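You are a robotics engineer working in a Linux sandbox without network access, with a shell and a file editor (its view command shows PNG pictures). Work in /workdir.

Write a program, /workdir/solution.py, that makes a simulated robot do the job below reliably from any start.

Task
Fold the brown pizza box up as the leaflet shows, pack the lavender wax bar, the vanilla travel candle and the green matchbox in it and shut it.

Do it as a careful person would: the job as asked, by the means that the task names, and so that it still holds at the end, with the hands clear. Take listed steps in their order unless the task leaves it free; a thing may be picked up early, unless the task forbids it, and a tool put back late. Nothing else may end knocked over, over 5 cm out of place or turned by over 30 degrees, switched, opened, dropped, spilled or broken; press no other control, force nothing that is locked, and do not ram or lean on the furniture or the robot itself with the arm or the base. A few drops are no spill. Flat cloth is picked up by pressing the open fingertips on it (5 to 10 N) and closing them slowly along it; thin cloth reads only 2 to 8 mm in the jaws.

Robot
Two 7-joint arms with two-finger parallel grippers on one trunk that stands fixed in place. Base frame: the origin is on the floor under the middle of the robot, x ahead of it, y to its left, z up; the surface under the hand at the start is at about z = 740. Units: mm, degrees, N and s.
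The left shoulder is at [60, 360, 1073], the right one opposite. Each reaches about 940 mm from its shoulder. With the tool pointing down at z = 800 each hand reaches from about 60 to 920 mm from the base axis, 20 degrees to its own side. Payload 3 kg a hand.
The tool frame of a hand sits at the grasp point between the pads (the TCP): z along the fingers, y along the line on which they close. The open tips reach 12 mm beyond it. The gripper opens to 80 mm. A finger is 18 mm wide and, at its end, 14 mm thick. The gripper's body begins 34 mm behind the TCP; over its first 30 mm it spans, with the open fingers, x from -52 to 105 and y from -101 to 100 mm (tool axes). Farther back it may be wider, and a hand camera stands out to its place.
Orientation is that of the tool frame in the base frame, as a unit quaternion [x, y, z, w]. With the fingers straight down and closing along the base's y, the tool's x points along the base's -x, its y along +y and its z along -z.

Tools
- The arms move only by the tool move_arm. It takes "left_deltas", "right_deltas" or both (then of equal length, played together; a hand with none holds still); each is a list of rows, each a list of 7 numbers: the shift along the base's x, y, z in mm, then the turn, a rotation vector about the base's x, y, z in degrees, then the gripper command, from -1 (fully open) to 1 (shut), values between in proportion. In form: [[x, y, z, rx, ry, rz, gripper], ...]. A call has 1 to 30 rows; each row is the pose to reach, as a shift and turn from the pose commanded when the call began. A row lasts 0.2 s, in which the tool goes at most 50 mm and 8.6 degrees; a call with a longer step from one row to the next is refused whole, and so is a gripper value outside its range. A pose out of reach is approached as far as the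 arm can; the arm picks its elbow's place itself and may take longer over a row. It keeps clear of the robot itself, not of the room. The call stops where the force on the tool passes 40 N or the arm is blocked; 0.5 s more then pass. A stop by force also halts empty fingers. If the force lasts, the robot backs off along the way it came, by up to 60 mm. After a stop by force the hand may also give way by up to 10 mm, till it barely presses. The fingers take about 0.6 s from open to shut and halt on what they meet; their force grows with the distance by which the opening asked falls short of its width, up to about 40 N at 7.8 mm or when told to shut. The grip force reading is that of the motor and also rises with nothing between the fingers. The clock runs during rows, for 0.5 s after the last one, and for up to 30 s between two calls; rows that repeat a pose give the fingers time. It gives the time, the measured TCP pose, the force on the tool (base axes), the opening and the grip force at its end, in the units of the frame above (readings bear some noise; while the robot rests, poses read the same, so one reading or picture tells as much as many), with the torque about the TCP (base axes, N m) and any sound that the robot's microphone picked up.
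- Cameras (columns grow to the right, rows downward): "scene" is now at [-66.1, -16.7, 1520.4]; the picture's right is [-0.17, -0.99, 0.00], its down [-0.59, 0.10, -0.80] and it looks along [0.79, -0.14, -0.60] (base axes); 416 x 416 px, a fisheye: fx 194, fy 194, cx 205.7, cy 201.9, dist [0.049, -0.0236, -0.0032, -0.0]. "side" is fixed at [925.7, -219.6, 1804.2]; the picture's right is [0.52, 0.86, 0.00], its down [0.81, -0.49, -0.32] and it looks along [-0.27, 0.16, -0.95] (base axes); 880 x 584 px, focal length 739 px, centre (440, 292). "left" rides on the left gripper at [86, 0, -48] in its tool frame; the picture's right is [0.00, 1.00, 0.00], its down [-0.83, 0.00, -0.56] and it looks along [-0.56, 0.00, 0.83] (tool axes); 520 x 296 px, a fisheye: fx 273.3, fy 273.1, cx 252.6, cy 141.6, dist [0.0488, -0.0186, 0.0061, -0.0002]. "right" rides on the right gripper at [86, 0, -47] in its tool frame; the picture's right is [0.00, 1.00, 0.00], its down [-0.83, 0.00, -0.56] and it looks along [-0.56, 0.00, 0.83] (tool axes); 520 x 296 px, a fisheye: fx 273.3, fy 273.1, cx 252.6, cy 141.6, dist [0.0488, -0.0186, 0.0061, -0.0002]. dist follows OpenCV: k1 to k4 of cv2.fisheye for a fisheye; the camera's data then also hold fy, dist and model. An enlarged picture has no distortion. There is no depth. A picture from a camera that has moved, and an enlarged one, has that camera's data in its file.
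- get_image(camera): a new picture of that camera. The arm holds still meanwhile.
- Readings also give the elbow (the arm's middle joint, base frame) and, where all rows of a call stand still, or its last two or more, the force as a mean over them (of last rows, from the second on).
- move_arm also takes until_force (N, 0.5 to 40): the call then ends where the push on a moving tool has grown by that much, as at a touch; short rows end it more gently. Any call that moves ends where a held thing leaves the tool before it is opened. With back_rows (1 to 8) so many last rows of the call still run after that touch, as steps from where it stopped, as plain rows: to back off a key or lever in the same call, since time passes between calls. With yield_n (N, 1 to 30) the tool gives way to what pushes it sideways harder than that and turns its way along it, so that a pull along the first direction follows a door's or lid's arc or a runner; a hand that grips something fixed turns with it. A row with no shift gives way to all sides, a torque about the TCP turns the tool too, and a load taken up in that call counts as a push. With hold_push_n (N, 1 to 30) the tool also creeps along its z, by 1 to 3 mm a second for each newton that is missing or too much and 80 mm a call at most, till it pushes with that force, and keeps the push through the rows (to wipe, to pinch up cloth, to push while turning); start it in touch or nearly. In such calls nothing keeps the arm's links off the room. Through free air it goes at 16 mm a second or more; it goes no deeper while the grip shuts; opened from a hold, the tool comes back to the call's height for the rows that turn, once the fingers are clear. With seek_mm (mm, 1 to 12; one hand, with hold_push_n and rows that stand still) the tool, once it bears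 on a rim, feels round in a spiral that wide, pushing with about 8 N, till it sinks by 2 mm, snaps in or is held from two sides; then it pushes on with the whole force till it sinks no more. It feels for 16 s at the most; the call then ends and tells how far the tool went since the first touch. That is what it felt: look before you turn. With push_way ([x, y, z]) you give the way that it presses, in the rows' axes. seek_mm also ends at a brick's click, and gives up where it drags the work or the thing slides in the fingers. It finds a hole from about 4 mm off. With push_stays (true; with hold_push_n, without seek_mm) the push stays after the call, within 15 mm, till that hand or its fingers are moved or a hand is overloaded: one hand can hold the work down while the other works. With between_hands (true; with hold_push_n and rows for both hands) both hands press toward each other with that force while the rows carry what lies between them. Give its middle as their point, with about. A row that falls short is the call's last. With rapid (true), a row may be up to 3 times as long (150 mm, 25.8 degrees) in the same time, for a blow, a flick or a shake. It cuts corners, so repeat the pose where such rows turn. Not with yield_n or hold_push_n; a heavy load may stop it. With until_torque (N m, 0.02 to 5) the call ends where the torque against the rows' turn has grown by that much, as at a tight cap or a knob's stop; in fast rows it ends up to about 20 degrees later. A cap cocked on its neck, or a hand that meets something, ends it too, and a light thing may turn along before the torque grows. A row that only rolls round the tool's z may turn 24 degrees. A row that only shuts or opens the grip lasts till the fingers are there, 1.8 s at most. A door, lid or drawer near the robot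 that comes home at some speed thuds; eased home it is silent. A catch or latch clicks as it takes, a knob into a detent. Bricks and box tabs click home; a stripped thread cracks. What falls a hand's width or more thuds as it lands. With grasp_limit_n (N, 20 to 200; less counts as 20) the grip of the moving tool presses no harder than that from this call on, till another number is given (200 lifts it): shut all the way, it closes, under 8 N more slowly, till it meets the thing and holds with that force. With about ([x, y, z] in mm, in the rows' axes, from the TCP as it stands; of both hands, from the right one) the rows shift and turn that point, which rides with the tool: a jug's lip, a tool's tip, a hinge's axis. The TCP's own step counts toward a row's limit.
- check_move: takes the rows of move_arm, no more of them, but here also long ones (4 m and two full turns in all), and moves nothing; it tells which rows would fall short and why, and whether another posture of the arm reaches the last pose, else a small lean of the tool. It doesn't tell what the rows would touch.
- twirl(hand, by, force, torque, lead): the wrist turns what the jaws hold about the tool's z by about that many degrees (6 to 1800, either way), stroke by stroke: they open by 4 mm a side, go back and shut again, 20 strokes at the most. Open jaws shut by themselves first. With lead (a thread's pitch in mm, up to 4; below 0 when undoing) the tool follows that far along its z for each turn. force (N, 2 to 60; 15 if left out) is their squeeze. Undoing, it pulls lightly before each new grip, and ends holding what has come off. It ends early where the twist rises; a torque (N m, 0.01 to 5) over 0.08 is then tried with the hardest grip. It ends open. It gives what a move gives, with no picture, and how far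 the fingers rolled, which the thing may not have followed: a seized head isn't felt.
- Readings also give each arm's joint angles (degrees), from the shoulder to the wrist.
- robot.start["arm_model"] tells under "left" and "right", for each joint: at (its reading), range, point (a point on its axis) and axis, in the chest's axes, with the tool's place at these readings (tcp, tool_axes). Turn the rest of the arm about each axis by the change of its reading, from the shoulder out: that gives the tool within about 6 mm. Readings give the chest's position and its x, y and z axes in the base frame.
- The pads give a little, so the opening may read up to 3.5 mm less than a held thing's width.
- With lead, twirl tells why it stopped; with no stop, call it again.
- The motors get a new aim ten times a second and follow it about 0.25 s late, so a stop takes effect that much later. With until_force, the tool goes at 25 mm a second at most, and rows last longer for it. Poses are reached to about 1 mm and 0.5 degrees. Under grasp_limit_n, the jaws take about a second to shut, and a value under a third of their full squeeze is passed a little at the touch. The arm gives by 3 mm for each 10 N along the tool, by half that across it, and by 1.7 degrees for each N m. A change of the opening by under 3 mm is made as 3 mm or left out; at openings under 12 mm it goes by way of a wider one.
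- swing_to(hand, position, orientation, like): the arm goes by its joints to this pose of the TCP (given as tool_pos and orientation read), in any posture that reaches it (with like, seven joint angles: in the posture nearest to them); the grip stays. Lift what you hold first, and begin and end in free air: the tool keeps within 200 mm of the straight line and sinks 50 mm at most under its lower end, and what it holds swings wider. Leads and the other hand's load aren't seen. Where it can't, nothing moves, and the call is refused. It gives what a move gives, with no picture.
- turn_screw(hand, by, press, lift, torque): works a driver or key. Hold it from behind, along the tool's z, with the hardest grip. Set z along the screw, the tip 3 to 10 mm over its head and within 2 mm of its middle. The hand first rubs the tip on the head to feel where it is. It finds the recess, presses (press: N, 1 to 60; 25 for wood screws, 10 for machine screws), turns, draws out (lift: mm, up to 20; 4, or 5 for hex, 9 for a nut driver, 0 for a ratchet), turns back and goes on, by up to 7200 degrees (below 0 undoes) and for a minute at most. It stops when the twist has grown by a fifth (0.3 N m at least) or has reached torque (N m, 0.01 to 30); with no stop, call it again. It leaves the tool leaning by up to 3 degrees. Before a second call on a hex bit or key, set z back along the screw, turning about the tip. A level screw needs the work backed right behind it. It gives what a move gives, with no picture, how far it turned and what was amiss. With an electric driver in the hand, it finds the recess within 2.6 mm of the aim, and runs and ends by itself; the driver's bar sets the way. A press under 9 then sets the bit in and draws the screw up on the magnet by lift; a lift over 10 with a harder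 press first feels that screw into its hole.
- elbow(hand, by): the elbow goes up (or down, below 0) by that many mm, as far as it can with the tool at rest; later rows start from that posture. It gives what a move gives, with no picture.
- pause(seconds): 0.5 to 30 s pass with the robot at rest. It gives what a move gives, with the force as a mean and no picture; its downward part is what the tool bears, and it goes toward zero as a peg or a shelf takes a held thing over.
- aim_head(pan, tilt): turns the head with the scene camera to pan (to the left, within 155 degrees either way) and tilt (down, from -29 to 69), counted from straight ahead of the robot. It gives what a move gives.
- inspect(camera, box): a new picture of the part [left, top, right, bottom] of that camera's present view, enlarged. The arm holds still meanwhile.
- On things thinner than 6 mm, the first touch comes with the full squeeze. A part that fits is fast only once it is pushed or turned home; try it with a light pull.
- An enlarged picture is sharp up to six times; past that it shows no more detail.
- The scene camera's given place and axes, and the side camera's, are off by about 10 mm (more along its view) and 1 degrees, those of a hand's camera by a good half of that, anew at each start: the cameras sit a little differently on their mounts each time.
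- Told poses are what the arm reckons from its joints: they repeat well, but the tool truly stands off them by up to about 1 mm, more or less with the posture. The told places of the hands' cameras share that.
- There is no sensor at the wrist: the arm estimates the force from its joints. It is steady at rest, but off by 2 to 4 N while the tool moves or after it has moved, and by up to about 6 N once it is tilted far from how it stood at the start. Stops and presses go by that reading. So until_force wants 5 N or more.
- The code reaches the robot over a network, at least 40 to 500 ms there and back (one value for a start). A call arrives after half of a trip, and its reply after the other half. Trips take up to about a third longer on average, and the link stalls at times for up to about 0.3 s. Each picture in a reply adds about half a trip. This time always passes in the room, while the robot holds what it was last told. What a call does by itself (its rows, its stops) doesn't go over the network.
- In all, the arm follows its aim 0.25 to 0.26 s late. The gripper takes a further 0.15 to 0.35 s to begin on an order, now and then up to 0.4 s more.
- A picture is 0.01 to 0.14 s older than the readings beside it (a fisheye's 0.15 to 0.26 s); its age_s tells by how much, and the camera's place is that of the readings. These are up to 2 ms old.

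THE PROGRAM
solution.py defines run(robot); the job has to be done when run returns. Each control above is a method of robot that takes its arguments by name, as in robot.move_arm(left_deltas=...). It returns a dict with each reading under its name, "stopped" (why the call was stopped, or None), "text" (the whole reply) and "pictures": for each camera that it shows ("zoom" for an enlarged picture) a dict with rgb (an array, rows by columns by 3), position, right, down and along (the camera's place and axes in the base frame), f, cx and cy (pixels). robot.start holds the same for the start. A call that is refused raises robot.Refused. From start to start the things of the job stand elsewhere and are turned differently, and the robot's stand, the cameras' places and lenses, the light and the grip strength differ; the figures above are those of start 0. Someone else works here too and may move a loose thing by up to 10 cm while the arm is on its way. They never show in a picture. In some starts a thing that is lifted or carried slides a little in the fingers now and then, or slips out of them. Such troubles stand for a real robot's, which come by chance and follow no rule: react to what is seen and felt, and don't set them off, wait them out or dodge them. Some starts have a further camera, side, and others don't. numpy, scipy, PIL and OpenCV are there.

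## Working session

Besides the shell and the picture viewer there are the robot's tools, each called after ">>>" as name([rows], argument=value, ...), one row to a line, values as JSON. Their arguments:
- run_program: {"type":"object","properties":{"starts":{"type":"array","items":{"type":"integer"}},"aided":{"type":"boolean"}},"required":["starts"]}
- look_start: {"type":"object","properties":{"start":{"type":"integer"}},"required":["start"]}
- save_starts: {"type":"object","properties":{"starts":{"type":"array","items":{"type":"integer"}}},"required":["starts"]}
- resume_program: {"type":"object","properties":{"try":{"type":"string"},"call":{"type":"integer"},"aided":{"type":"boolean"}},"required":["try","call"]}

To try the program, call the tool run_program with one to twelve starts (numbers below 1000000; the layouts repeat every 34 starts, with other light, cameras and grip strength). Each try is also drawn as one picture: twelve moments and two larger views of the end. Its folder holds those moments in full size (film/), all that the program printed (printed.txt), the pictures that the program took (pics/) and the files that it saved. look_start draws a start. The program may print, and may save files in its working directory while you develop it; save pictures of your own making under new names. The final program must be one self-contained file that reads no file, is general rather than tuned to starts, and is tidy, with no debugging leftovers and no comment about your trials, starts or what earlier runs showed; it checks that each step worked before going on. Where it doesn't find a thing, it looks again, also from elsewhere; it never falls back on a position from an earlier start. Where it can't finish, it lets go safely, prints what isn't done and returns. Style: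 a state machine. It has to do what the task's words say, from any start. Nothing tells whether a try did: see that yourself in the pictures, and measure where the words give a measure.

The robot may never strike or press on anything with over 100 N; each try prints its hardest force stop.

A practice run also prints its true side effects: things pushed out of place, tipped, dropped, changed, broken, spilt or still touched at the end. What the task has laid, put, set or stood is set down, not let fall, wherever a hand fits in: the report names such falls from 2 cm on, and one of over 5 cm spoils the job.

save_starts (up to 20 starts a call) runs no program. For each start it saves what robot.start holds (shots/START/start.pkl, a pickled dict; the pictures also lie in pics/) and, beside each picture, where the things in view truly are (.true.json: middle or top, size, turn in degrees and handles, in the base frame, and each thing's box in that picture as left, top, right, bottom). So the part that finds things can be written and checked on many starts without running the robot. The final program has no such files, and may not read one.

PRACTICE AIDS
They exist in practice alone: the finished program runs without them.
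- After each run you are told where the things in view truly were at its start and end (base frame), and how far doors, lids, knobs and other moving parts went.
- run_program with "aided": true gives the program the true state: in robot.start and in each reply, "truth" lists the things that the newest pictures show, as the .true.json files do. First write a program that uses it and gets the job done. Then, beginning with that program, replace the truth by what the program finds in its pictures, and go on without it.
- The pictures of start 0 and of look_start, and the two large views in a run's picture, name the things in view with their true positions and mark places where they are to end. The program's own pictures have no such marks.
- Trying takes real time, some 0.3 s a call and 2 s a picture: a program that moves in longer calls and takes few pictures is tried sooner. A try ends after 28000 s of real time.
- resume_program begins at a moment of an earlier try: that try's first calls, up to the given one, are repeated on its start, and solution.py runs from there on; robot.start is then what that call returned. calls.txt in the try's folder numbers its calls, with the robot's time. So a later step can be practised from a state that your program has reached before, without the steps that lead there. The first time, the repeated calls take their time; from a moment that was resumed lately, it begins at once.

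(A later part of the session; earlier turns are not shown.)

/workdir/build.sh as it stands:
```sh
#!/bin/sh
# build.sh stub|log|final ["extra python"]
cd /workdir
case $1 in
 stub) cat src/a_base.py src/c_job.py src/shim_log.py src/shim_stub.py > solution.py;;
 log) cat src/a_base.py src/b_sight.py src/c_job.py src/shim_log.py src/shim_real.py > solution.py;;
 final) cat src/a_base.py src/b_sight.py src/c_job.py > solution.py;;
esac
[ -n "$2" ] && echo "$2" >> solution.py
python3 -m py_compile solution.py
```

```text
truly, at the start (base frame, mm): brown pizza box middle [552.0, -36.0, 741.0], turned 0.0 degrees; lavender wax bar middle [632.0, -413.0, 749.0], turned 177.0 degrees; brown pizza box inside top [552.0, -34.0, 743.0], turned 0.0 degrees; vanilla travel candle middle [610.0, -325.0, 751.0], turned 37.0 degrees; green matchbox middle [513.0, -314.0, 748.0], turned -32.0 degrees; brown pizza box back wall middle [553.0, 75.0, 741.0], turned to -0.0 degrees (shut 90.0, open 0.0); brown pizza box left side middle [447.0, -35.0, 741.0], turned to -0.0 degrees (shut 90.0, open 0.0); brown pizza box right side middle [658.0, -36.0, 741.0], turned to 0.0 degrees (shut 90.0, open 0.0); brown pizza box left back ear middle [448.0, 75.0, 741.0], turned to 0.0 degrees (shut 90.0, open 0.0); brown pizza box right back ear middle [658.0, 74.0, 741.0], turned to 0.0 degrees (shut 90.0, open 0.0); brown pizza box front wall middle [552.0, -146.0, 741.0], turned to -0.0 degrees (shut 90.0, open 0.0); brown pizza box lid middle [553.0, 181.0, 741.0], turned to 0.0 degrees (shut 90.0, open 0.0); brown pizza box wall top middle [552.0, -174.0, 741.0], turned to -0.0 degrees (shut 90.0, open 0.0); brown pizza box left front ear middle [446.0, -148.0, 741.0], turned to -0.0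 degrees (shut 90.0, open 0.0); brown pizza box right front ear middle [657.0, -149.0, 741.0], turned to -0.0 degrees (shut 90.0, open 0.0); brown pizza box left lid wing middle [458.0, 184.0, 741.0], turned to 0.0 degrees (shut 90.0, open 0.0)
truly, at the end (base frame, mm): brown pizza box middle [560.0, 49.0, 741.0], turned -4.0 degrees; lavender wax bar middle [590.0, 60.0, 752.0], turned 87.0 degrees; vanilla travel candle middle [523.0, 30.0, 754.0], turned -56.0 degrees; green matchbox middle [528.0, 90.0, 751.0], turned -94.0 degrees; brown pizza box wall top middle [554.0, -34.0, 790.0], turned to 89.0 degrees (shut 90.0, open 0.0); brown pizza box front wall middle [554.0, -37.0, 766.0], turned to 89.4 degrees (shut 90.0, open 0.0); brown pizza box lid flap middle [555.0, -26.0, 770.0], turned to 87.0 degrees (shut 90.0, open 0.0); brown pizza box inner wall middle [554.0, -30.0, 766.0], turned to 90.2 degrees (shut 90.0, open 0.0); brown pizza box right front ear middle [607.0, -37.0, 766.0], turned to 89.6 degrees (shut 90.0, open 0.0); brown pizza box left front ear middle [502.0, -30.0, 766.0], turned to 89.6 degrees (shut 90.0, open 0.0); brown pizza box back wall middle [565.0, 137.0, 766.0], turned to 87.4 degrees (shut 90.0, open 0.0); brown pizza box lid middle [560.0, 57.0, 790.0], turned to 92.6 degrees (shut 90.0, open 0.0); brown pizza box left back ear middle [510.0, 136.0, 766.0], turned to 89.4 degrees (shut 90.0, open 0.0); brown pizza box right back ear middle [620.0, 129.0, 766.0], turned to 89.4 degrees (shut 90.0, open 0.0); brown pizza box right lid wing middle [635.0, 48.0, 771.0], turned to 95.6 degrees (shut 90.0, open 0.0); brown pizza box right side middle [641.0, 44.0, 766.0], turned to 89.2 degrees (shut 90.0, open 0.0)
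truly, parts that move: brown pizza box back wall turns from 90 (shut) to 0 (open) degrees: -0 at the start, -0.5 to 90.4 on the way, 87.4 at the end; brown pizza box left side turns from 90 (shut) to 0 (open) degrees: -0 at the start, -0.1 to 128.8 on the way, 89.1 at the end; brown pizza box right side turns from 90 (shut) to 0 (open) degrees: 0 at the start, 0 to 137.5 on the way, 89.2 at the end; brown pizza box left back ear turns from 90 (shut) to 0 (open) degrees: 0 at the start, 0 to 154.2 on the way, 89.4 at the end; brown pizza box right back ear turns from 90 (shut) to 0 (open) degrees: 0 at the start, -4.4 to 155.2 on the way, 89.4 at the end; brown pizza box front wall turns from 90 (shut) to 0 (open) degrees: -0 at the start, -0 to 90.5 on the way, 89.4 at the end; brown pizza box lid turns from 90 (shut) to 0 (open) degrees: 0 at the start, -0.6 to 92.6 on the way, 92.6 at the end; brown pizza box wall top turns from 90 (shut) to 0 (open) degrees: -0 at the start, -0.2 to 98.4 on the way, 89 at the end
The box is folded, packed and shut.

start 209: the program ran to its end; ended at 958 s after 608 calls; force stops 0; side effects: none; picture: runs/082_start209/film.png
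truly, at the start (base frame, mm): brown pizza box middle [650.0, -76.0, 741.0], turned -15.0 degrees; lavender wax bar middle [770.0, -381.0, 749.0], turned -133.0 degrees; brown pizza box inside top [650.0, -74.0, 743.0], turned -15.0 degrees; vanilla travel candle middle [632.0, -353.0, 751.0], turned -168.0 degrees; green matchbox middle [609.0, -443.0, 748.0], turned 45.0 degrees; brown pizza box left back ear middle [577.0, 58.0, 741.0], turned to 0.0 degrees (shut 90.0, open 0.0); brown pizza box back wall middle [679.0, 31.0, 741.0], turned to -0.0 degrees (shut 90.0, open 0.0); brown pizza box left side middle [548.0, -49.0, 741.0], turned to 0.0 degrees (shut 90.0, open 0.0); brown pizza box left lid wing middle [615.0, 161.0, 741.0], turned to 0.0 degrees (shut 90.0, open 0.0); brown pizza box lid middle [706.0, 133.0, 741.0], turned to 0.0 degrees (shut 90.0, open 0.0); brown pizza box right back ear middle [780.0, 3.0, 741.0], turned to 0.0 degrees (shut 90.0, open 0.0); brown pizza box right side middle [752.0, -104.0, 741.0], turned to 0.0 degrees (shut 90.0, open 0.0); brown pizza box left front ear middle [519.0, -157.0, 741.0], turned to -0.0 degrees (shut 90.0, open 0.0); brown pizza box right lid wing middle [799.0, 111.0, 741.0], turned to 0.0 degrees (shut 90.0, open 0.0); brown pizza box front wall middle [621.0, -183.0, 741.0], turned to -0.0 degrees (shut 90.0, open 0.0); brown pizza box lid flap middle [732.0, 230.0, 741.0], turned to 0.0 degrees (shut 90.0, open 0.0)
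truly, at the end (base frame, mm): brown pizza box middle [616.0, 48.0, 741.0], turned -2.0 degrees; lavender wax bar middle [646.0, 57.0, 752.0], turned -92.0 degrees; brown pizza box inside top [616.0, 50.0, 743.0], turned -2.0 degrees; vanilla travel candle middle [582.0, 25.0, 754.0], turned 100.0 degrees; green matchbox middle [584.0, 87.0, 751.0], turned 88.0 degrees; brown pizza box wall top middle [612.0, -36.0, 790.0], turned to 88.8 degrees (shut 90.0, open 0.0); brown pizza box front wall middle [612.0, -39.0, 766.0], turned to 89.4 degrees (shut 90.0, open 0.0); brown pizza box lid flap middle [613.0, -27.0, 770.0], turned to 87.3 degrees (shut 90.0, open 0.0); brown pizza box inner wall middle [612.0, -32.0, 766.0], turned to 90.3 degrees (shut 90.0, open 0.0); brown pizza box right front ear middle [665.0, -38.0, 766.0], turned to 89.6 degrees (shut 90.0, open 0.0); brown pizza box left front ear middle [560.0, -33.0, 766.0], turned to 89.6 degrees (shut 90.0, open 0.0); brown pizza box back wall middle [620.0, 135.0, 766.0], turned to 87.5 degrees (shut 90.0, open 0.0); brown pizza box lid middle [616.0, 55.0, 790.0], turned to 92.3 degrees (shut 90.0, open 0.0); brown pizza box left back ear middle [565.0, 133.0, 766.0], turned to 90.2 degrees (shut 90.0, open 0.0); brown pizza box right back ear middle [674.0, 128.0, 766.0], turned to 91.3 degrees (shut 90.0, open 0.0); brown pizza box right lid wing middle [691.0, 48.0, 771.0], turned to 96.3 degrees (shut 90.0, open 0.0)
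truly, parts that move: brown pizza box left back ear turns from 90 (shut) to 0 (open) degrees: 0 at the start, 0 to 155.4 on the way, 90.2 at the end; brown pizza box back wall turns from 90 (shut) to 0 (open) degrees: -0 at the start, -0.2 to 90.5 on the way, 87.5 at the end; brown pizza box left side turns from 90 (shut) to 0 (open) degrees: 0 at the start, -0.2 to 128.8 on the way, 89.1 at the end; brown pizza box left lid wing turns from 90 (shut) to 0 (open) degrees: 0 at the start, 0 to 159.6 on the way, 94.3 at the end; brown pizza box lid turns from 90 (shut) to 0 (open) degrees: 0 at the start, -0.6 to 92.3 on the way, 92.3 at the end; brown pizza box right back ear turns from 90 (shut) to 0 (open) degrees: 0 at the start, -4.9 to 157.4 on the way, 91.3 at the end; brown pizza box right side turns from 90 (shut) to 0 (open) degrees: 0 at the start, 0 to 137.9 on the way, 89.2 at the end; brown pizza box left front ear turns from 90 (shut) to 0 (open) degrees: -0 at the start, -0 to 148.7 on the way, 89.6 at the end
The box is folded, packed and shut.

start 210: the program ran to its end; ended at 1053 s after 603 calls; force stops 0; side effects: none; picture: runs/082_start210/film.png
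truly, at the start (base frame, mm): brown pizza box middle [585.0, -80.0, 741.0], turned -14.0 degrees; lavender wax bar middle [712.0, -317.0, 749.0], turned -173.0 degrees; brown pizza box inside top [586.0, -78.0, 743.0], turned -14.0 degrees; vanilla travel candle middle [751.0, -228.0, 751.0], turned 76.0 degrees; green matchbox middle [687.0, -433.0, 748.0], turned -178.0 degrees; brown pizza box left back ear middle [509.0, 52.0, 741.0], turned to 0.0 degrees (shut 90.0, open 0.0); brown pizza box left lid wing middle [544.0, 156.0, 741.0], turned to 0.0 degrees (shut 90.0, open 0.0); brown pizza box left side middle [483.0, -55.0, 741.0], turned to 0.0 degrees (shut 90.0, open 0.0); brown pizza box back wall middle [611.0, 28.0, 741.0], turned to -0.0 degrees (shut 90.0, open 0.0); brown pizza box lid middle [636.0, 131.0, 741.0], turned to 0.0 degrees (shut 90.0, open 0.0); brown pizza box lid flap middle [660.0, 229.0, 741.0], turned to 0.0 degrees (shut 90.0, open 0.0); brown pizza box inner wall middle [547.0, -240.0, 741.0], turned to 0.0 degrees (shut 90.0, open 0.0); brown pizza box left front ear middle [457.0, -164.0, 741.0], turned to -0.0 degrees (shut 90.0, open 0.0); brown pizza box right back ear middle [714.0, 3.0, 741.0], turned to 0.0 degrees (shut 90.0, open 0.0); brown pizza box right lid wing middle [730.0, 111.0, 741.0], turned to 0.0 degrees (shut 90.0, open 0.0); brown pizza box wall top middle [553.0, -214.0, 741.0], turned to -0.0 degrees (shut 90.0, open 0.0)
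truly, at the end (base frame, mm): brown pizza box middle [564.0, 49.0, 741.0], turned -4.0 degrees; lavender wax bar middle [595.0, 59.0, 752.0], turned -94.0 degrees; vanilla travel candle middle [529.0, 29.0, 754.0], turned -17.0 degrees; green matchbox middle [533.0, 90.0, 751.0], turned -94.0 degrees; brown pizza box wall top middle [558.0, -34.0, 790.0], turned to 89.4 degrees (shut 90.0, open 0.0); brown pizza box front wall middle [558.0, -38.0, 766.0], turned to 89.4 degrees (shut 90.0, open 0.0); brown pizza box lid flap middle [559.0, -26.0, 769.0], turned to 86.7 degrees (shut 90.0, open 0.0); brown pizza box inner wall middle [559.0, -31.0, 766.0], turned to 89.7 degrees (shut 90.0, open 0.0); brown pizza box right front ear middle [611.0, -38.0, 766.0], turned to 89.6 degrees (shut 90.0, open 0.0); brown pizza box left front ear middle [506.0, -31.0, 766.0], turned to 89.6 degrees (shut 90.0, open 0.0); brown pizza box back wall middle [570.0, 136.0, 766.0], turned to 87.4 degrees (shut 90.0, open 0.0); brown pizza box lid middle [564.0, 56.0, 789.0], turned to 92.9 degrees (shut 90.0, open 0.0); brown pizza box left back ear middle [515.0, 136.0, 766.0], turned to 89.4 degrees (shut 90.0, open 0.0); brown pizza box right back ear middle [624.0, 129.0, 766.0], turned to 89.4 degrees (shut 90.0, open 0.0); brown pizza box right lid wing middle [639.0, 48.0, 771.0], turned to 96.2 degrees (shut 90.0, open 0.0); brown pizza box right side middle [646.0, 43.0, 766.0], turned to 89.3 degrees (shut 90.0, open 0.0)
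truly, parts that move: brown pizza box left back ear turns from 90 (shut) to 0 (open) degrees: 0 at the start, 0 to 153.8 on the way, 89.4 at the end; brown pizza box left lid wing turns from 90 (shut) to 0 (open) degrees: 0 at the start, 0 to 160.3 on the way, 94.8 at the end; brown pizza box left side turns from 90 (shut) to 0 (open) degrees: 0 at the start, -0.1 to 128.6 on the way, 89.2 at the end; brown pizza box back wall turns from 90 (shut) to 0 (open) degrees: -0 at the start, -0.3 to 90.3 on the way, 87.4 at the end; brown pizza box lid turns from 90 (shut) to 0 (open) degrees: 0 at the start, -0.7 to 92.9 on the way, 92.9 at the end; brown pizza box lid flap turns from 90 (shut) to 0 (open) degrees: 0 at the start, -0.1 to 106.3 on the way, 86.7 at the end; brown pizza box inner wall turns from 90 (shut) to 0 (open) degrees: 0 at the start, 0 to 107.4 on the way, 89.7 at the end; brown pizza box left front ear turns from 90 (shut) to 0 (open) degrees: -0 at the start, -0 to 148.6 on the way, 89.6 at the end
The box is folded, packed and shut.

start 211: the program ran to its end; ended at 968 s after 607 calls; force stops 0; side effects: none; picture: runs/082_start211/film.png
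truly, at the start (base frame, mm): brown pizza box middle [645.0, -81.0, 741.0], turned -9.0 degrees; lavender wax bar middle [644.0, -439.0, 749.0], turned -173.0 degrees; brown pizza box inside top [645.0, -79.0, 743.0], turned -9.0 degrees; vanilla travel candle middle [546.0, -382.0, 751.0], turned 6.0 degrees; green matchbox middle [761.0, -292.0, 748.0], turned -19.0 degrees; brown pizza box left back ear middle [558.0, 45.0, 741.0], turned to 0.0 degrees (shut 90.0, open 0.0); brown pizza box left side middle [541.0, -64.0, 741.0], turned to 0.0 degrees (shut 90.0, open 0.0); brown pizza box left lid wing middle [585.0, 151.0, 741.0], turned to 0.0 degrees (shut 90.0, open 0.0); brown pizza box inner wall middle [619.0, -244.0, 741.0], turned to 0.0 degrees (shut 90.0, open 0.0); brown pizza box left front ear middle [523.0, -175.0, 741.0], turned to -0.0 degrees (shut 90.0, open 0.0); brown pizza box wall top middle [623.0, -217.0, 741.0], turned to -0.0 degrees (shut 90.0, open 0.0); brown pizza box back wall middle [662.0, 29.0, 741.0], turned to -0.0 degrees (shut 90.0, open 0.0); brown pizza box front wall middle [628.0, -190.0, 741.0], turned to -0.0 degrees (shut 90.0, open 0.0); brown pizza box lid middle [679.0, 133.0, 741.0], turned to 0.0 degrees (shut 90.0, open 0.0)
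truly, at the end (base frame, mm): brown pizza box middle [560.0, 50.0, 741.0], turned -3.0 degrees; lavender wax bar middle [591.0, 61.0, 752.0], turned -92.0 degrees; brown pizza box inside top [560.0, 52.0, 743.0], turned -3.0 degrees; vanilla travel candle middle [525.0, 30.0, 754.0], turned -86.0 degrees; green matchbox middle [528.0, 92.0, 751.0], turned -93.0 degrees; brown pizza box wall top middle [556.0, -34.0, 790.0], turned to 89.5 degrees (shut 90.0, open 0.0); brown pizza box lid flap middle [556.0, -25.0, 771.0], turned to 87.3 degrees (shut 90.0, open 0.0); brown pizza box front wall middle [556.0, -37.0, 766.0], turned to 89.4 degrees (shut 90.0, open 0.0); brown pizza box inner wall middle [556.0, -30.0, 766.0], turned to 89.7 degrees (shut 90.0, open 0.0); brown pizza box right front ear middle [608.0, -36.0, 766.0], turned to 89.6 degrees (shut 90.0, open 0.0); brown pizza box left front ear middle [503.0, -31.0, 766.0], turned to 89.6 degrees (shut 90.0, open 0.0); brown pizza box back wall middle [564.0, 137.0, 766.0], turned to 87.4 degrees (shut 90.0, open 0.0); brown pizza box lid middle [560.0, 57.0, 790.0], turned to 92.3 degrees (shut 90.0, open 0.0); brown pizza box left back ear middle [509.0, 136.0, 766.0], turned to 89.6 degrees (shut 90.0, open 0.0); brown pizza box right back ear middle [619.0, 130.0, 766.0], turned to 89.9 degrees (shut 90.0, open 0.0); brown pizza box right lid wing middle [635.0, 50.0, 771.0], turned to 96.0 degrees (shut 90.0, open 0.0)
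truly, parts that move: brown pizza box left back ear turns from 90 (shut) to 0 (open) degrees: 0 at the start, 0 to 153.5 on the way, 89.6 at the end; brown pizza box left side turns from 90 (shut) to 0 (open) degrees: 0 at the start, -0.1 to 128.2 on the way, 89.2 at the end; brown pizza box left lid wing turns from 90 (shut) to 0 (open) degrees: 0 at the start, 0 to 159.3 on the way, 94.2 at the end; brown pizza box inner wall turns from 90 (shut) to 0 (open) degrees: 0 at the start, 0 to 107.6 on the way, 89.7 at the end; brown pizza box left front ear turns from 90 (shut) to 0 (open) degrees: -0 at the start, -0 to 150.5 on the way, 89.6 at the end; brown pizza box wall top turns from 90 (shut) to 0 (open) degrees: -0 at the start, -0.3 to 98.1 on the way, 89.5 at the end; brown pizza box back wall turns from 90 (shut) to 0 (open) degrees: -0 at the start, -0.4 to 90.4 on the way, 87.4 at the end; brown pizza box front wall turns from 90 (shut) to 0 (open) degrees: -0 at the start, -0.1 to 90.5 on the way, 89.4 at the end
The box is folded, packed and shut.
```

```bash
cd /workdir; cp solution.py dev2/solution_082.py; cat > dev2/ends.py <<'EOF'
import sys,glob
from PIL import Image, ImageDraw
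ds=sorted(glob.glob(f'runs/{int(sys.argv[1]):03d}_start*'))
W=Image.new('RGB',(1280,260*((len(ds)+3)//4)))
for i,d in enumerate(ds):
    ps=sorted(glob.glob(d+'/pics/*zoom*.png'))
    im=Image.open(ps[-1]).convert('RGB'); w,h=im.size
    im=im.crop((w*0.3,h*0.3,w*0.95,h*0.83)).resize((320,260)); ImageDraw.Draw(im).text((4,4),d[9:],fill='yellow')
    W.paste(im,(320*(i%4),260*(i//4)))
W.save('v/end.png')
EOF
ls runs/082_start207 runs/082_start207/pics | tail -12; python3 dev2/ends.py 82; grep -n -i -E 'stop|reach' runs/082_start207/calls.txt | cut -c1-260; sed -n 1,5p runs/082_start207/calls.txt | cut -c1-200
```

```text
721_zoom.json
721_zoom.png
722_left.json
722_left.png
723_right.json
723_right.png
752_zoom.json
752_zoom.png
753_left.json
753_left.png
754_right.json
754_right.png
1 1.3 s aim_head
2 2.4 s pause
3 2.4 s get_image
4 5.8 s move_arm
5 5.8 s inspect
```

View /workdir/runs/082_start207/film.png

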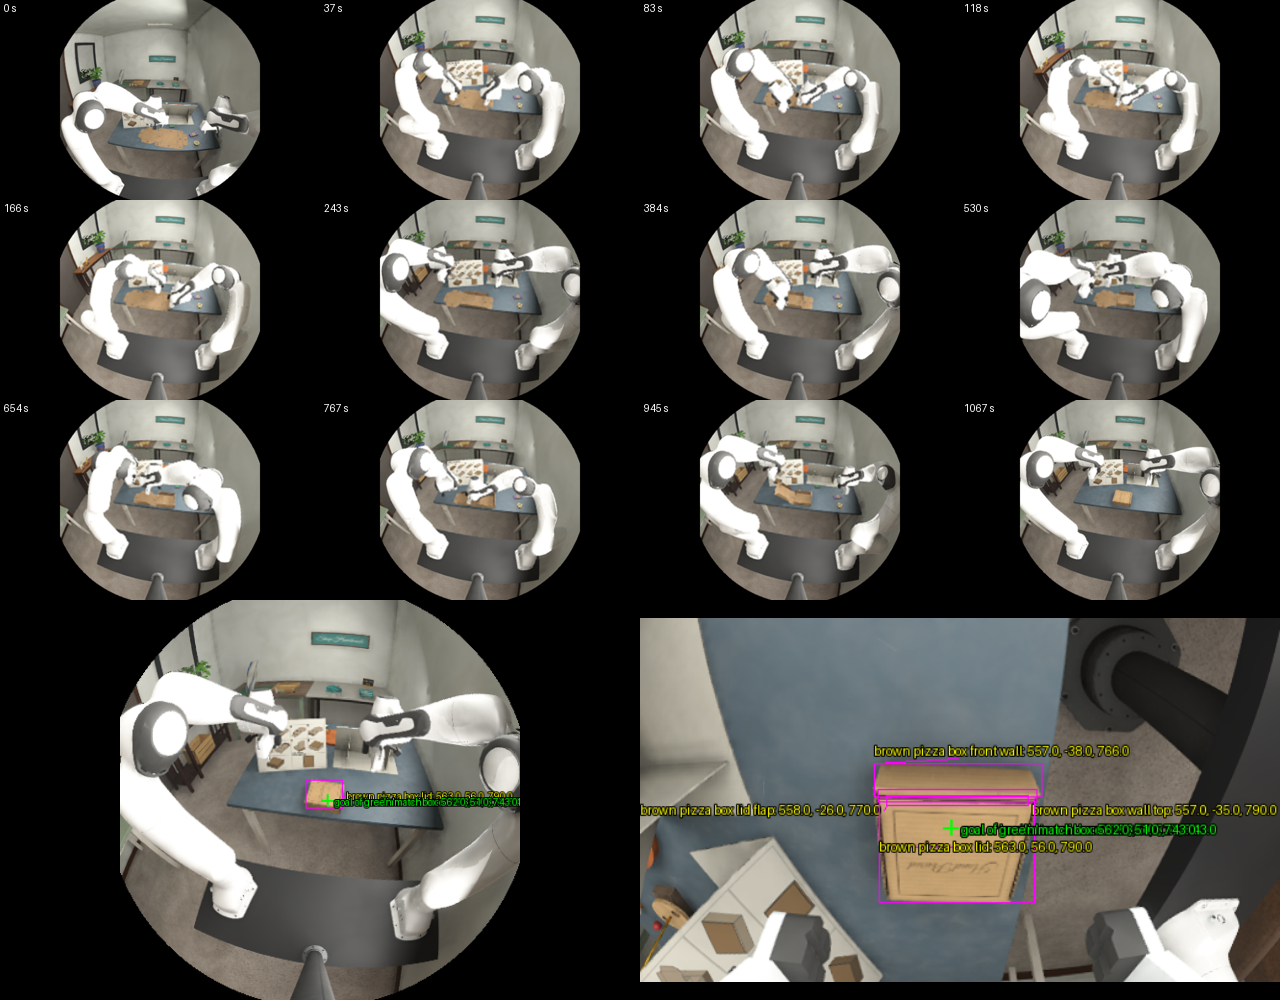

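```bash
cd /workdir; python3 - <<'EOF'
import glob
from PIL import Image, ImageDraw
d='runs/082_start207/pics/'
L=sorted(glob.glob(d+'*_left.png'))
print([p[len(d):-9] for p in L])
pick=[L[i] for i in (1,2,6,10,14,18,21,23,25,27,29,31,33,35,37,len(L)-1) if i<len(L)]
W=Image.new('RGB',(1280,183*4))
for i,p in enumerate(pick):
    im=Image.open(p).convert('RGB').resize((320,183)); ImageDraw.Draw(im).text((4,4),p[len(d):],fill='yellow'); W.paste(im,(320*(i%4),183*(i//4)))
W.save('v/a.png')
EOF
```

```text
['000', '006', '021', '033', '035', '039', '044', '082', '131', '163', '195', '212', '230', '248', '265', '280', '306', '339', '351', '371', '390', '411', '441', '473', '516', '548', '566', '607', '635', '646', '672', '689', '705', '722', '753']
```

View /workdir/v/a.png

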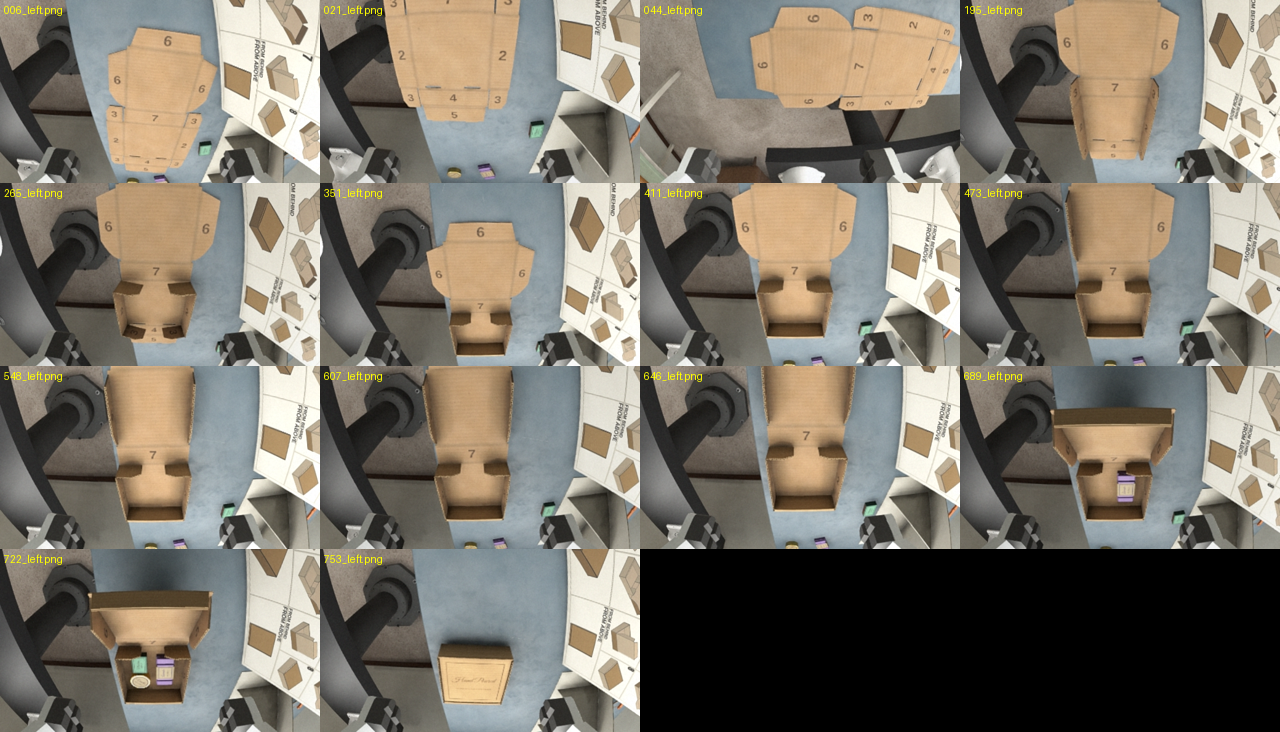

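View /workdir/v/end.png

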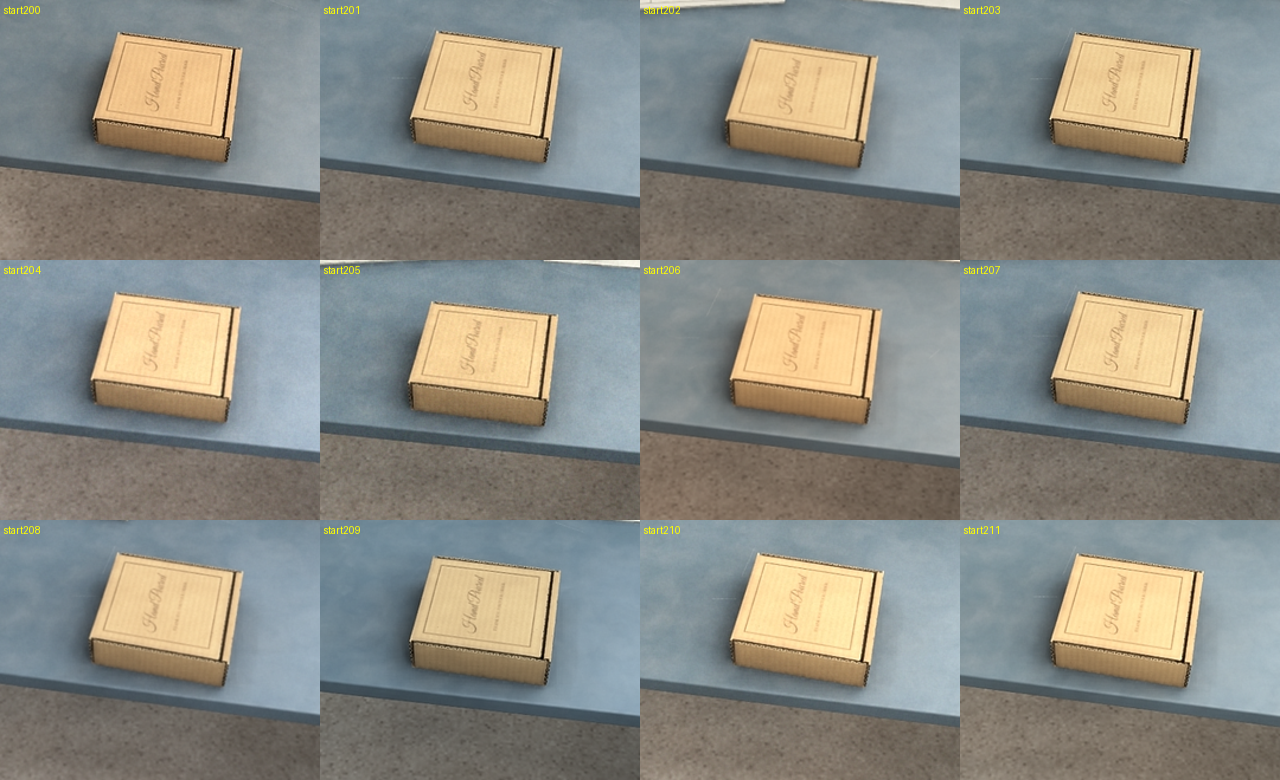

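```bash
cd /workdir; ./build.sh log
```

```text
(no output)
```

>>> run_program(starts=[207,206,241,275,212,213,214,215,216,217,218,219], aided=true)

```text
start 207: the program ran to its end; ended at 915 s after 603 calls; force stops 0; side effects: none; picture: runs/083_start207/film.png
truly, at the start (base frame, mm): brown pizza box middle [606.0, -73.0, 741.0], turned -8.0 degrees; lavender wax bar middle [649.0, -343.0, 749.0], turned 108.0 degrees; brown pizza box inside top [607.0, -72.0, 743.0], turned -8.0 degrees; vanilla travel candle middle [523.0, -347.0, 751.0], turned 48.0 degrees; green matchbox middle [779.0, -101.0, 748.0], turned 96.0 degrees; brown pizza box left back ear middle [516.0, 50.0, 741.0], turned to 0.0 degrees (shut 90.0, open 0.0); brown pizza box back wall middle [621.0, 36.0, 741.0], turned to -0.0 degrees (shut 90.0, open 0.0); brown pizza box left lid wing middle [541.0, 157.0, 741.0], turned to 0.0 degrees (shut 90.0, open 0.0); brown pizza box lid middle [635.0, 141.0, 741.0], turned to 0.0 degrees (shut 90.0, open 0.0); brown pizza box left side middle [502.0, -59.0, 741.0], turned to 0.0 degrees (shut 90.0, open 0.0); brown pizza box right back ear middle [726.0, 22.0, 741.0], turned to 0.0 degrees (shut 90.0, open 0.0); brown pizza box right lid wing middle [730.0, 131.0, 741.0], turned to 0.0 degrees (shut 90.0, open 0.0); brown pizza box lid flap middle [648.0, 241.0, 741.0], turned to 0.0 degrees (shut 90.0, open 0.0); brown pizza box right side middle [711.0, -87.0, 741.0], turned to 0.0 degrees (shut 90.0, open 0.0); brown pizza box left front ear middle [487.0, -171.0, 741.0], turned to -0.0 degrees (shut 90.0, open 0.0); brown pizza box front wall middle [592.0, -183.0, 741.0], turned to -0.0 degrees (shut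 90.0, open 0.0)
truly, at the end (base frame, mm): brown pizza box middle [566.0, 48.0, 741.0], turned -3.0 degrees; lavender wax bar middle [598.0, 57.0, 752.0], turned 87.0 degrees; brown pizza box inside top [566.0, 50.0, 743.0], turned -3.0 degrees; vanilla travel candle middle [532.0, 27.0, 754.0], turned -45.0 degrees; green matchbox middle [535.0, 88.0, 751.0], turned 88.0 degrees; brown pizza box wall top middle [562.0, -35.0, 790.0], turned to 89.3 degrees (shut 90.0, open 0.0); brown pizza box lid flap middle [562.0, -27.0, 771.0], turned to 87.3 degrees (shut 90.0, open 0.0); brown pizza box front wall middle [562.0, -39.0, 766.0], turned to 89.4 degrees (shut 90.0, open 0.0); brown pizza box inner wall middle [562.0, -32.0, 766.0], turned to 89.9 degrees (shut 90.0, open 0.0); brown pizza box right front ear middle [614.0, -38.0, 766.0], turned to 89.6 degrees (shut 90.0, open 0.0); brown pizza box left front ear middle [509.0, -33.0, 766.0], turned to 89.6 degrees (shut 90.0, open 0.0); brown pizza box back wall middle [571.0, 136.0, 766.0], turned to 87.4 degrees (shut 90.0, open 0.0); brown pizza box lid middle [567.0, 55.0, 790.0], turned to 92.2 degrees (shut 90.0, open 0.0); brown pizza box left back ear middle [516.0, 134.0, 766.0], turned to 89.4 degrees (shut 90.0, open 0.0); brown pizza box right back ear middle [625.0, 128.0, 766.0], turned to 89.4 degrees (shut 90.0, open 0.0); brown pizza box right lid wing middle [641.0, 48.0, 772.0], turned to 96.5 degrees (shut 90.0, open 0.0)
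truly, parts that move: brown pizza box left back ear turns from 90 (shut) to 0 (open) degrees: 0 at the start, 0 to 156.6 on the way, 89.4 at the end; brown pizza box back wall turns from 90 (shut) to 0 (open) degrees: -0 at the start, -0.2 to 90.2 on the way, 87.4 at the end; brown pizza box left lid wing turns from 90 (shut) to 0 (open) degrees: 0 at the start, 0 to 160.6 on the way, 94.9 at the end; brown pizza box lid turns from 90 (shut) to 0 (open) degrees: 0 at the start, -0.5 to 92.2 on the way, 92.2 at the end; brown pizza box left side turns from 90 (shut) to 0 (open) degrees: 0 at the start, -0.2 to 127.5 on the way, 89.2 at the end; brown pizza box right back ear turns from 90 (shut) to 0 (open) degrees: 0 at the start, -3.7 to 155.2 on the way, 89.4 at the end; brown pizza box right lid wing turns from 90 (shut) to 0 (open) degrees: 0 at the start, 0 to 163.5 on the way, 96.5 at the end; brown pizza box lid flap turns from 90 (shut) to 0 (open) degrees: 0 at the start, 0 to 107.4 on the way, 87.3 at the end
The box is folded, packed and shut.

start 206: the program ran to its end; ended at 1029 s after 607 calls; force stops 0; side effects: none; picture: runs/083_start206/film.png
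truly, at the start (base frame, mm): brown pizza box middle [624.0, 42.0, 741.0], turned -19.0 degrees; lavender wax bar middle [787.0, -216.0, 749.0], turned -33.0 degrees; brown pizza box inside top [625.0, 44.0, 743.0], turned -19.0 degrees; vanilla travel candle middle [645.0, -293.0, 751.0], turned 95.0 degrees; green matchbox middle [781.0, -312.0, 748.0], turned -157.0 degrees; brown pizza box back wall middle [660.0, 147.0, 741.0], turned to -0.0 degrees (shut 90.0, open 0.0); brown pizza box lid middle [693.0, 247.0, 741.0], turned to 0.0 degrees (shut 90.0, open 0.0); brown pizza box left back ear middle [560.0, 181.0, 741.0], turned to 0.0 degrees (shut 90.0, open 0.0); brown pizza box right back ear middle [759.0, 113.0, 741.0], turned to 0.0 degrees (shut 90.0, open 0.0); brown pizza box left lid wing middle [604.0, 281.0, 741.0], turned to 0.0 degrees (shut 90.0, open 0.0); brown pizza box right lid wing middle [785.0, 220.0, 741.0], turned to 0.0 degrees (shut 90.0, open 0.0); brown pizza box left side middle [524.0, 76.0, 741.0], turned to 0.0 degrees (shut 90.0, open 0.0); brown pizza box right side middle [724.0, 9.0, 741.0], turned to 0.0 degrees (shut 90.0, open 0.0); brown pizza box lid flap middle [726.0, 343.0, 741.0], turned to 0.0 degrees (shut 90.0, open 0.0); brown pizza box front wall middle [589.0, -62.0, 741.0], turned to -0.0 degrees (shut 90.0, open 0.0); box leaflet middle [944.0, 330.0, 873.0], turned -77.0 degrees
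truly, at the end (base frame, mm): brown pizza box middle [616.0, 48.0, 741.0], turned -2.0 degrees; lavender wax bar middle [648.0, 60.0, 752.0], turned -92.0 degrees; vanilla travel candle middle [582.0, 26.0, 754.0], turned 4.0 degrees; green matchbox middle [584.0, 88.0, 751.0], turned -92.0 degrees; brown pizza box wall top middle [612.0, -35.0, 790.0], turned to 89.0 degrees (shut 90.0, open 0.0); brown pizza box front wall middle [612.0, -39.0, 766.0], turned to 89.4 degrees (shut 90.0, open 0.0); brown pizza box lid flap middle [613.0, -27.0, 770.0], turned to 87.2 degrees (shut 90.0, open 0.0); brown pizza box inner wall middle [612.0, -32.0, 766.0], turned to 90.1 degrees (shut 90.0, open 0.0); brown pizza box right front ear middle [665.0, -37.0, 766.0], turned to 89.6 degrees (shut 90.0, open 0.0); brown pizza box left front ear middle [560.0, -33.0, 766.0], turned to 89.6 degrees (shut 90.0, open 0.0); brown pizza box back wall middle [620.0, 136.0, 766.0], turned to 87.4 degrees (shut 90.0, open 0.0); brown pizza box lid middle [616.0, 55.0, 790.0], turned to 92.4 degrees (shut 90.0, open 0.0); brown pizza box left back ear middle [565.0, 134.0, 766.0], turned to 90.0 degrees (shut 90.0, open 0.0); brown pizza box right lid wing middle [691.0, 49.0, 771.0], turned to 96.4 degrees (shut 90.0, open 0.0); brown pizza box right side middle [698.0, 45.0, 766.0], turned to 89.2 degrees (shut 90.0, open 0.0); brown pizza box left lid wing middle [540.0, 55.0, 771.0], turned to 94.4 degrees (shut 90.0, open 0.0)
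truly, parts that move: brown pizza box back wall turns from 90 (shut) to 0 (open) degrees: -0 at the start, -0.4 to 90.5 on the way, 87.4 at the end; brown pizza box lid turns from 90 (shut) to 0 (open) degrees: 0 at the start, -0.6 to 92.4 on the way, 92.4 at the end; brown pizza box left back ear turns from 90 (shut) to 0 (open) degrees: 0 at the start, 0 to 155.1 on the way, 90 at the end; brown pizza box right back ear turns from 90 (shut) to 0 (open) degrees: 0 at the start, -3.9 to 156.9 on the way, 90 at the end; brown pizza box left lid wing turns from 90 (shut) to 0 (open) degrees: 0 at the start, 0 to 159.6 on the way, 94.4 at the end; brown pizza box right lid wing turns from 90 (shut) to 0 (open) degrees: 0 at the start, 0 to 162.9 on the way, 96.4 at the end; brown pizza box left side turns from 90 (shut) to 0 (open) degrees: 0 at the start, -0.1 to 130 on the way, 89.1 at the end; brown pizza box right side turns from 90 (shut) to 0 (open) degrees: 0 at the start, 0 to 137.3 on the way, 89.2 at the end
The box is folded, packed and shut.

start 241: the program ran to its end; ended at 941 s after 604 calls; force stops 0; side effects: none; picture: runs/083_start241/film.png
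truly, at the start (base frame, mm): brown pizza box middle [606.0, -73.0, 741.0], turned -8.0 degrees; lavender wax bar middle [649.0, -343.0, 749.0], turned 108.0 degrees; brown pizza box inside top [607.0, -72.0, 743.0], turned -8.0 degrees; vanilla travel candle middle [523.0, -347.0, 751.0], turned 48.0 degrees; green matchbox middle [779.0, -101.0, 748.0], turned 96.0 degrees; brown pizza box right back ear middle [726.0, 22.0, 741.0], turned to 0.0 degrees (shut 90.0, open 0.0); brown pizza box back wall middle [621.0, 36.0, 741.0], turned to -0.0 degrees (shut 90.0, open 0.0); brown pizza box right lid wing middle [730.0, 131.0, 741.0], turned to 0.0 degrees (shut 90.0, open 0.0); brown pizza box right side middle [711.0, -87.0, 741.0], turned to 0.0 degrees (shut 90.0, open 0.0); brown pizza box lid middle [635.0, 141.0, 741.0], turned to 0.0 degrees (shut 90.0, open 0.0); brown pizza box inner wall middle [585.0, -237.0, 741.0], turned to 0.0 degrees (shut 90.0, open 0.0); brown pizza box left front ear middle [487.0, -171.0, 741.0], turned to -0.0 degrees (shut 90.0, open 0.0); brown pizza box left back ear middle [516.0, 50.0, 741.0], turned to 0.0 degrees (shut 90.0, open 0.0); brown pizza box wall top middle [588.0, -210.0, 741.0], turned to -0.0 degrees (shut 90.0, open 0.0); brown pizza box left lid wing middle [541.0, 157.0, 741.0], turned to 0.0 degrees (shut 90.0, open 0.0); brown pizza box front wall middle [592.0, -183.0, 741.0], turned to -0.0 degrees (shut 90.0, open 0.0)
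truly, at the end (base frame, mm): brown pizza box middle [567.0, 47.0, 741.0], turned -3.0 degrees; lavender wax bar middle [598.0, 58.0, 752.0], turned 87.0 degrees; brown pizza box inside top [567.0, 49.0, 743.0], turned -3.0 degrees; vanilla travel candle middle [533.0, 28.0, 754.0], turned -40.0 degrees; green matchbox middle [536.0, 88.0, 751.0], turned 88.0 degrees; brown pizza box wall top middle [563.0, -36.0, 790.0], turned to 89.6 degrees (shut 90.0, open 0.0); brown pizza box front wall middle [563.0, -39.0, 766.0], turned to 89.4 degrees (shut 90.0, open 0.0); brown pizza box lid flap middle [563.0, -28.0, 769.0], turned to 86.8 degrees (shut 90.0, open 0.0); brown pizza box inner wall middle [563.0, -32.0, 766.0], turned to 89.6 degrees (shut 90.0, open 0.0); brown pizza box right front ear middle [615.0, -39.0, 766.0], turned to 89.6 degrees (shut 90.0, open 0.0); brown pizza box left front ear middle [510.0, -33.0, 766.0], turned to 89.6 degrees (shut 90.0, open 0.0); brown pizza box back wall middle [572.0, 135.0, 766.0], turned to 87.4 degrees (shut 90.0, open 0.0); brown pizza box lid middle [567.0, 55.0, 789.0], turned to 92.8 degrees (shut 90.0, open 0.0); brown pizza box left back ear middle [517.0, 134.0, 766.0], turned to 89.4 degrees (shut 90.0, open 0.0); brown pizza box right back ear middle [626.0, 128.0, 766.0], turned to 89.4 degrees (shut 90.0, open 0.0); brown pizza box right lid wing middle [642.0, 48.0, 771.0], turned to 95.8 degrees (shut 90.0, open 0.0)
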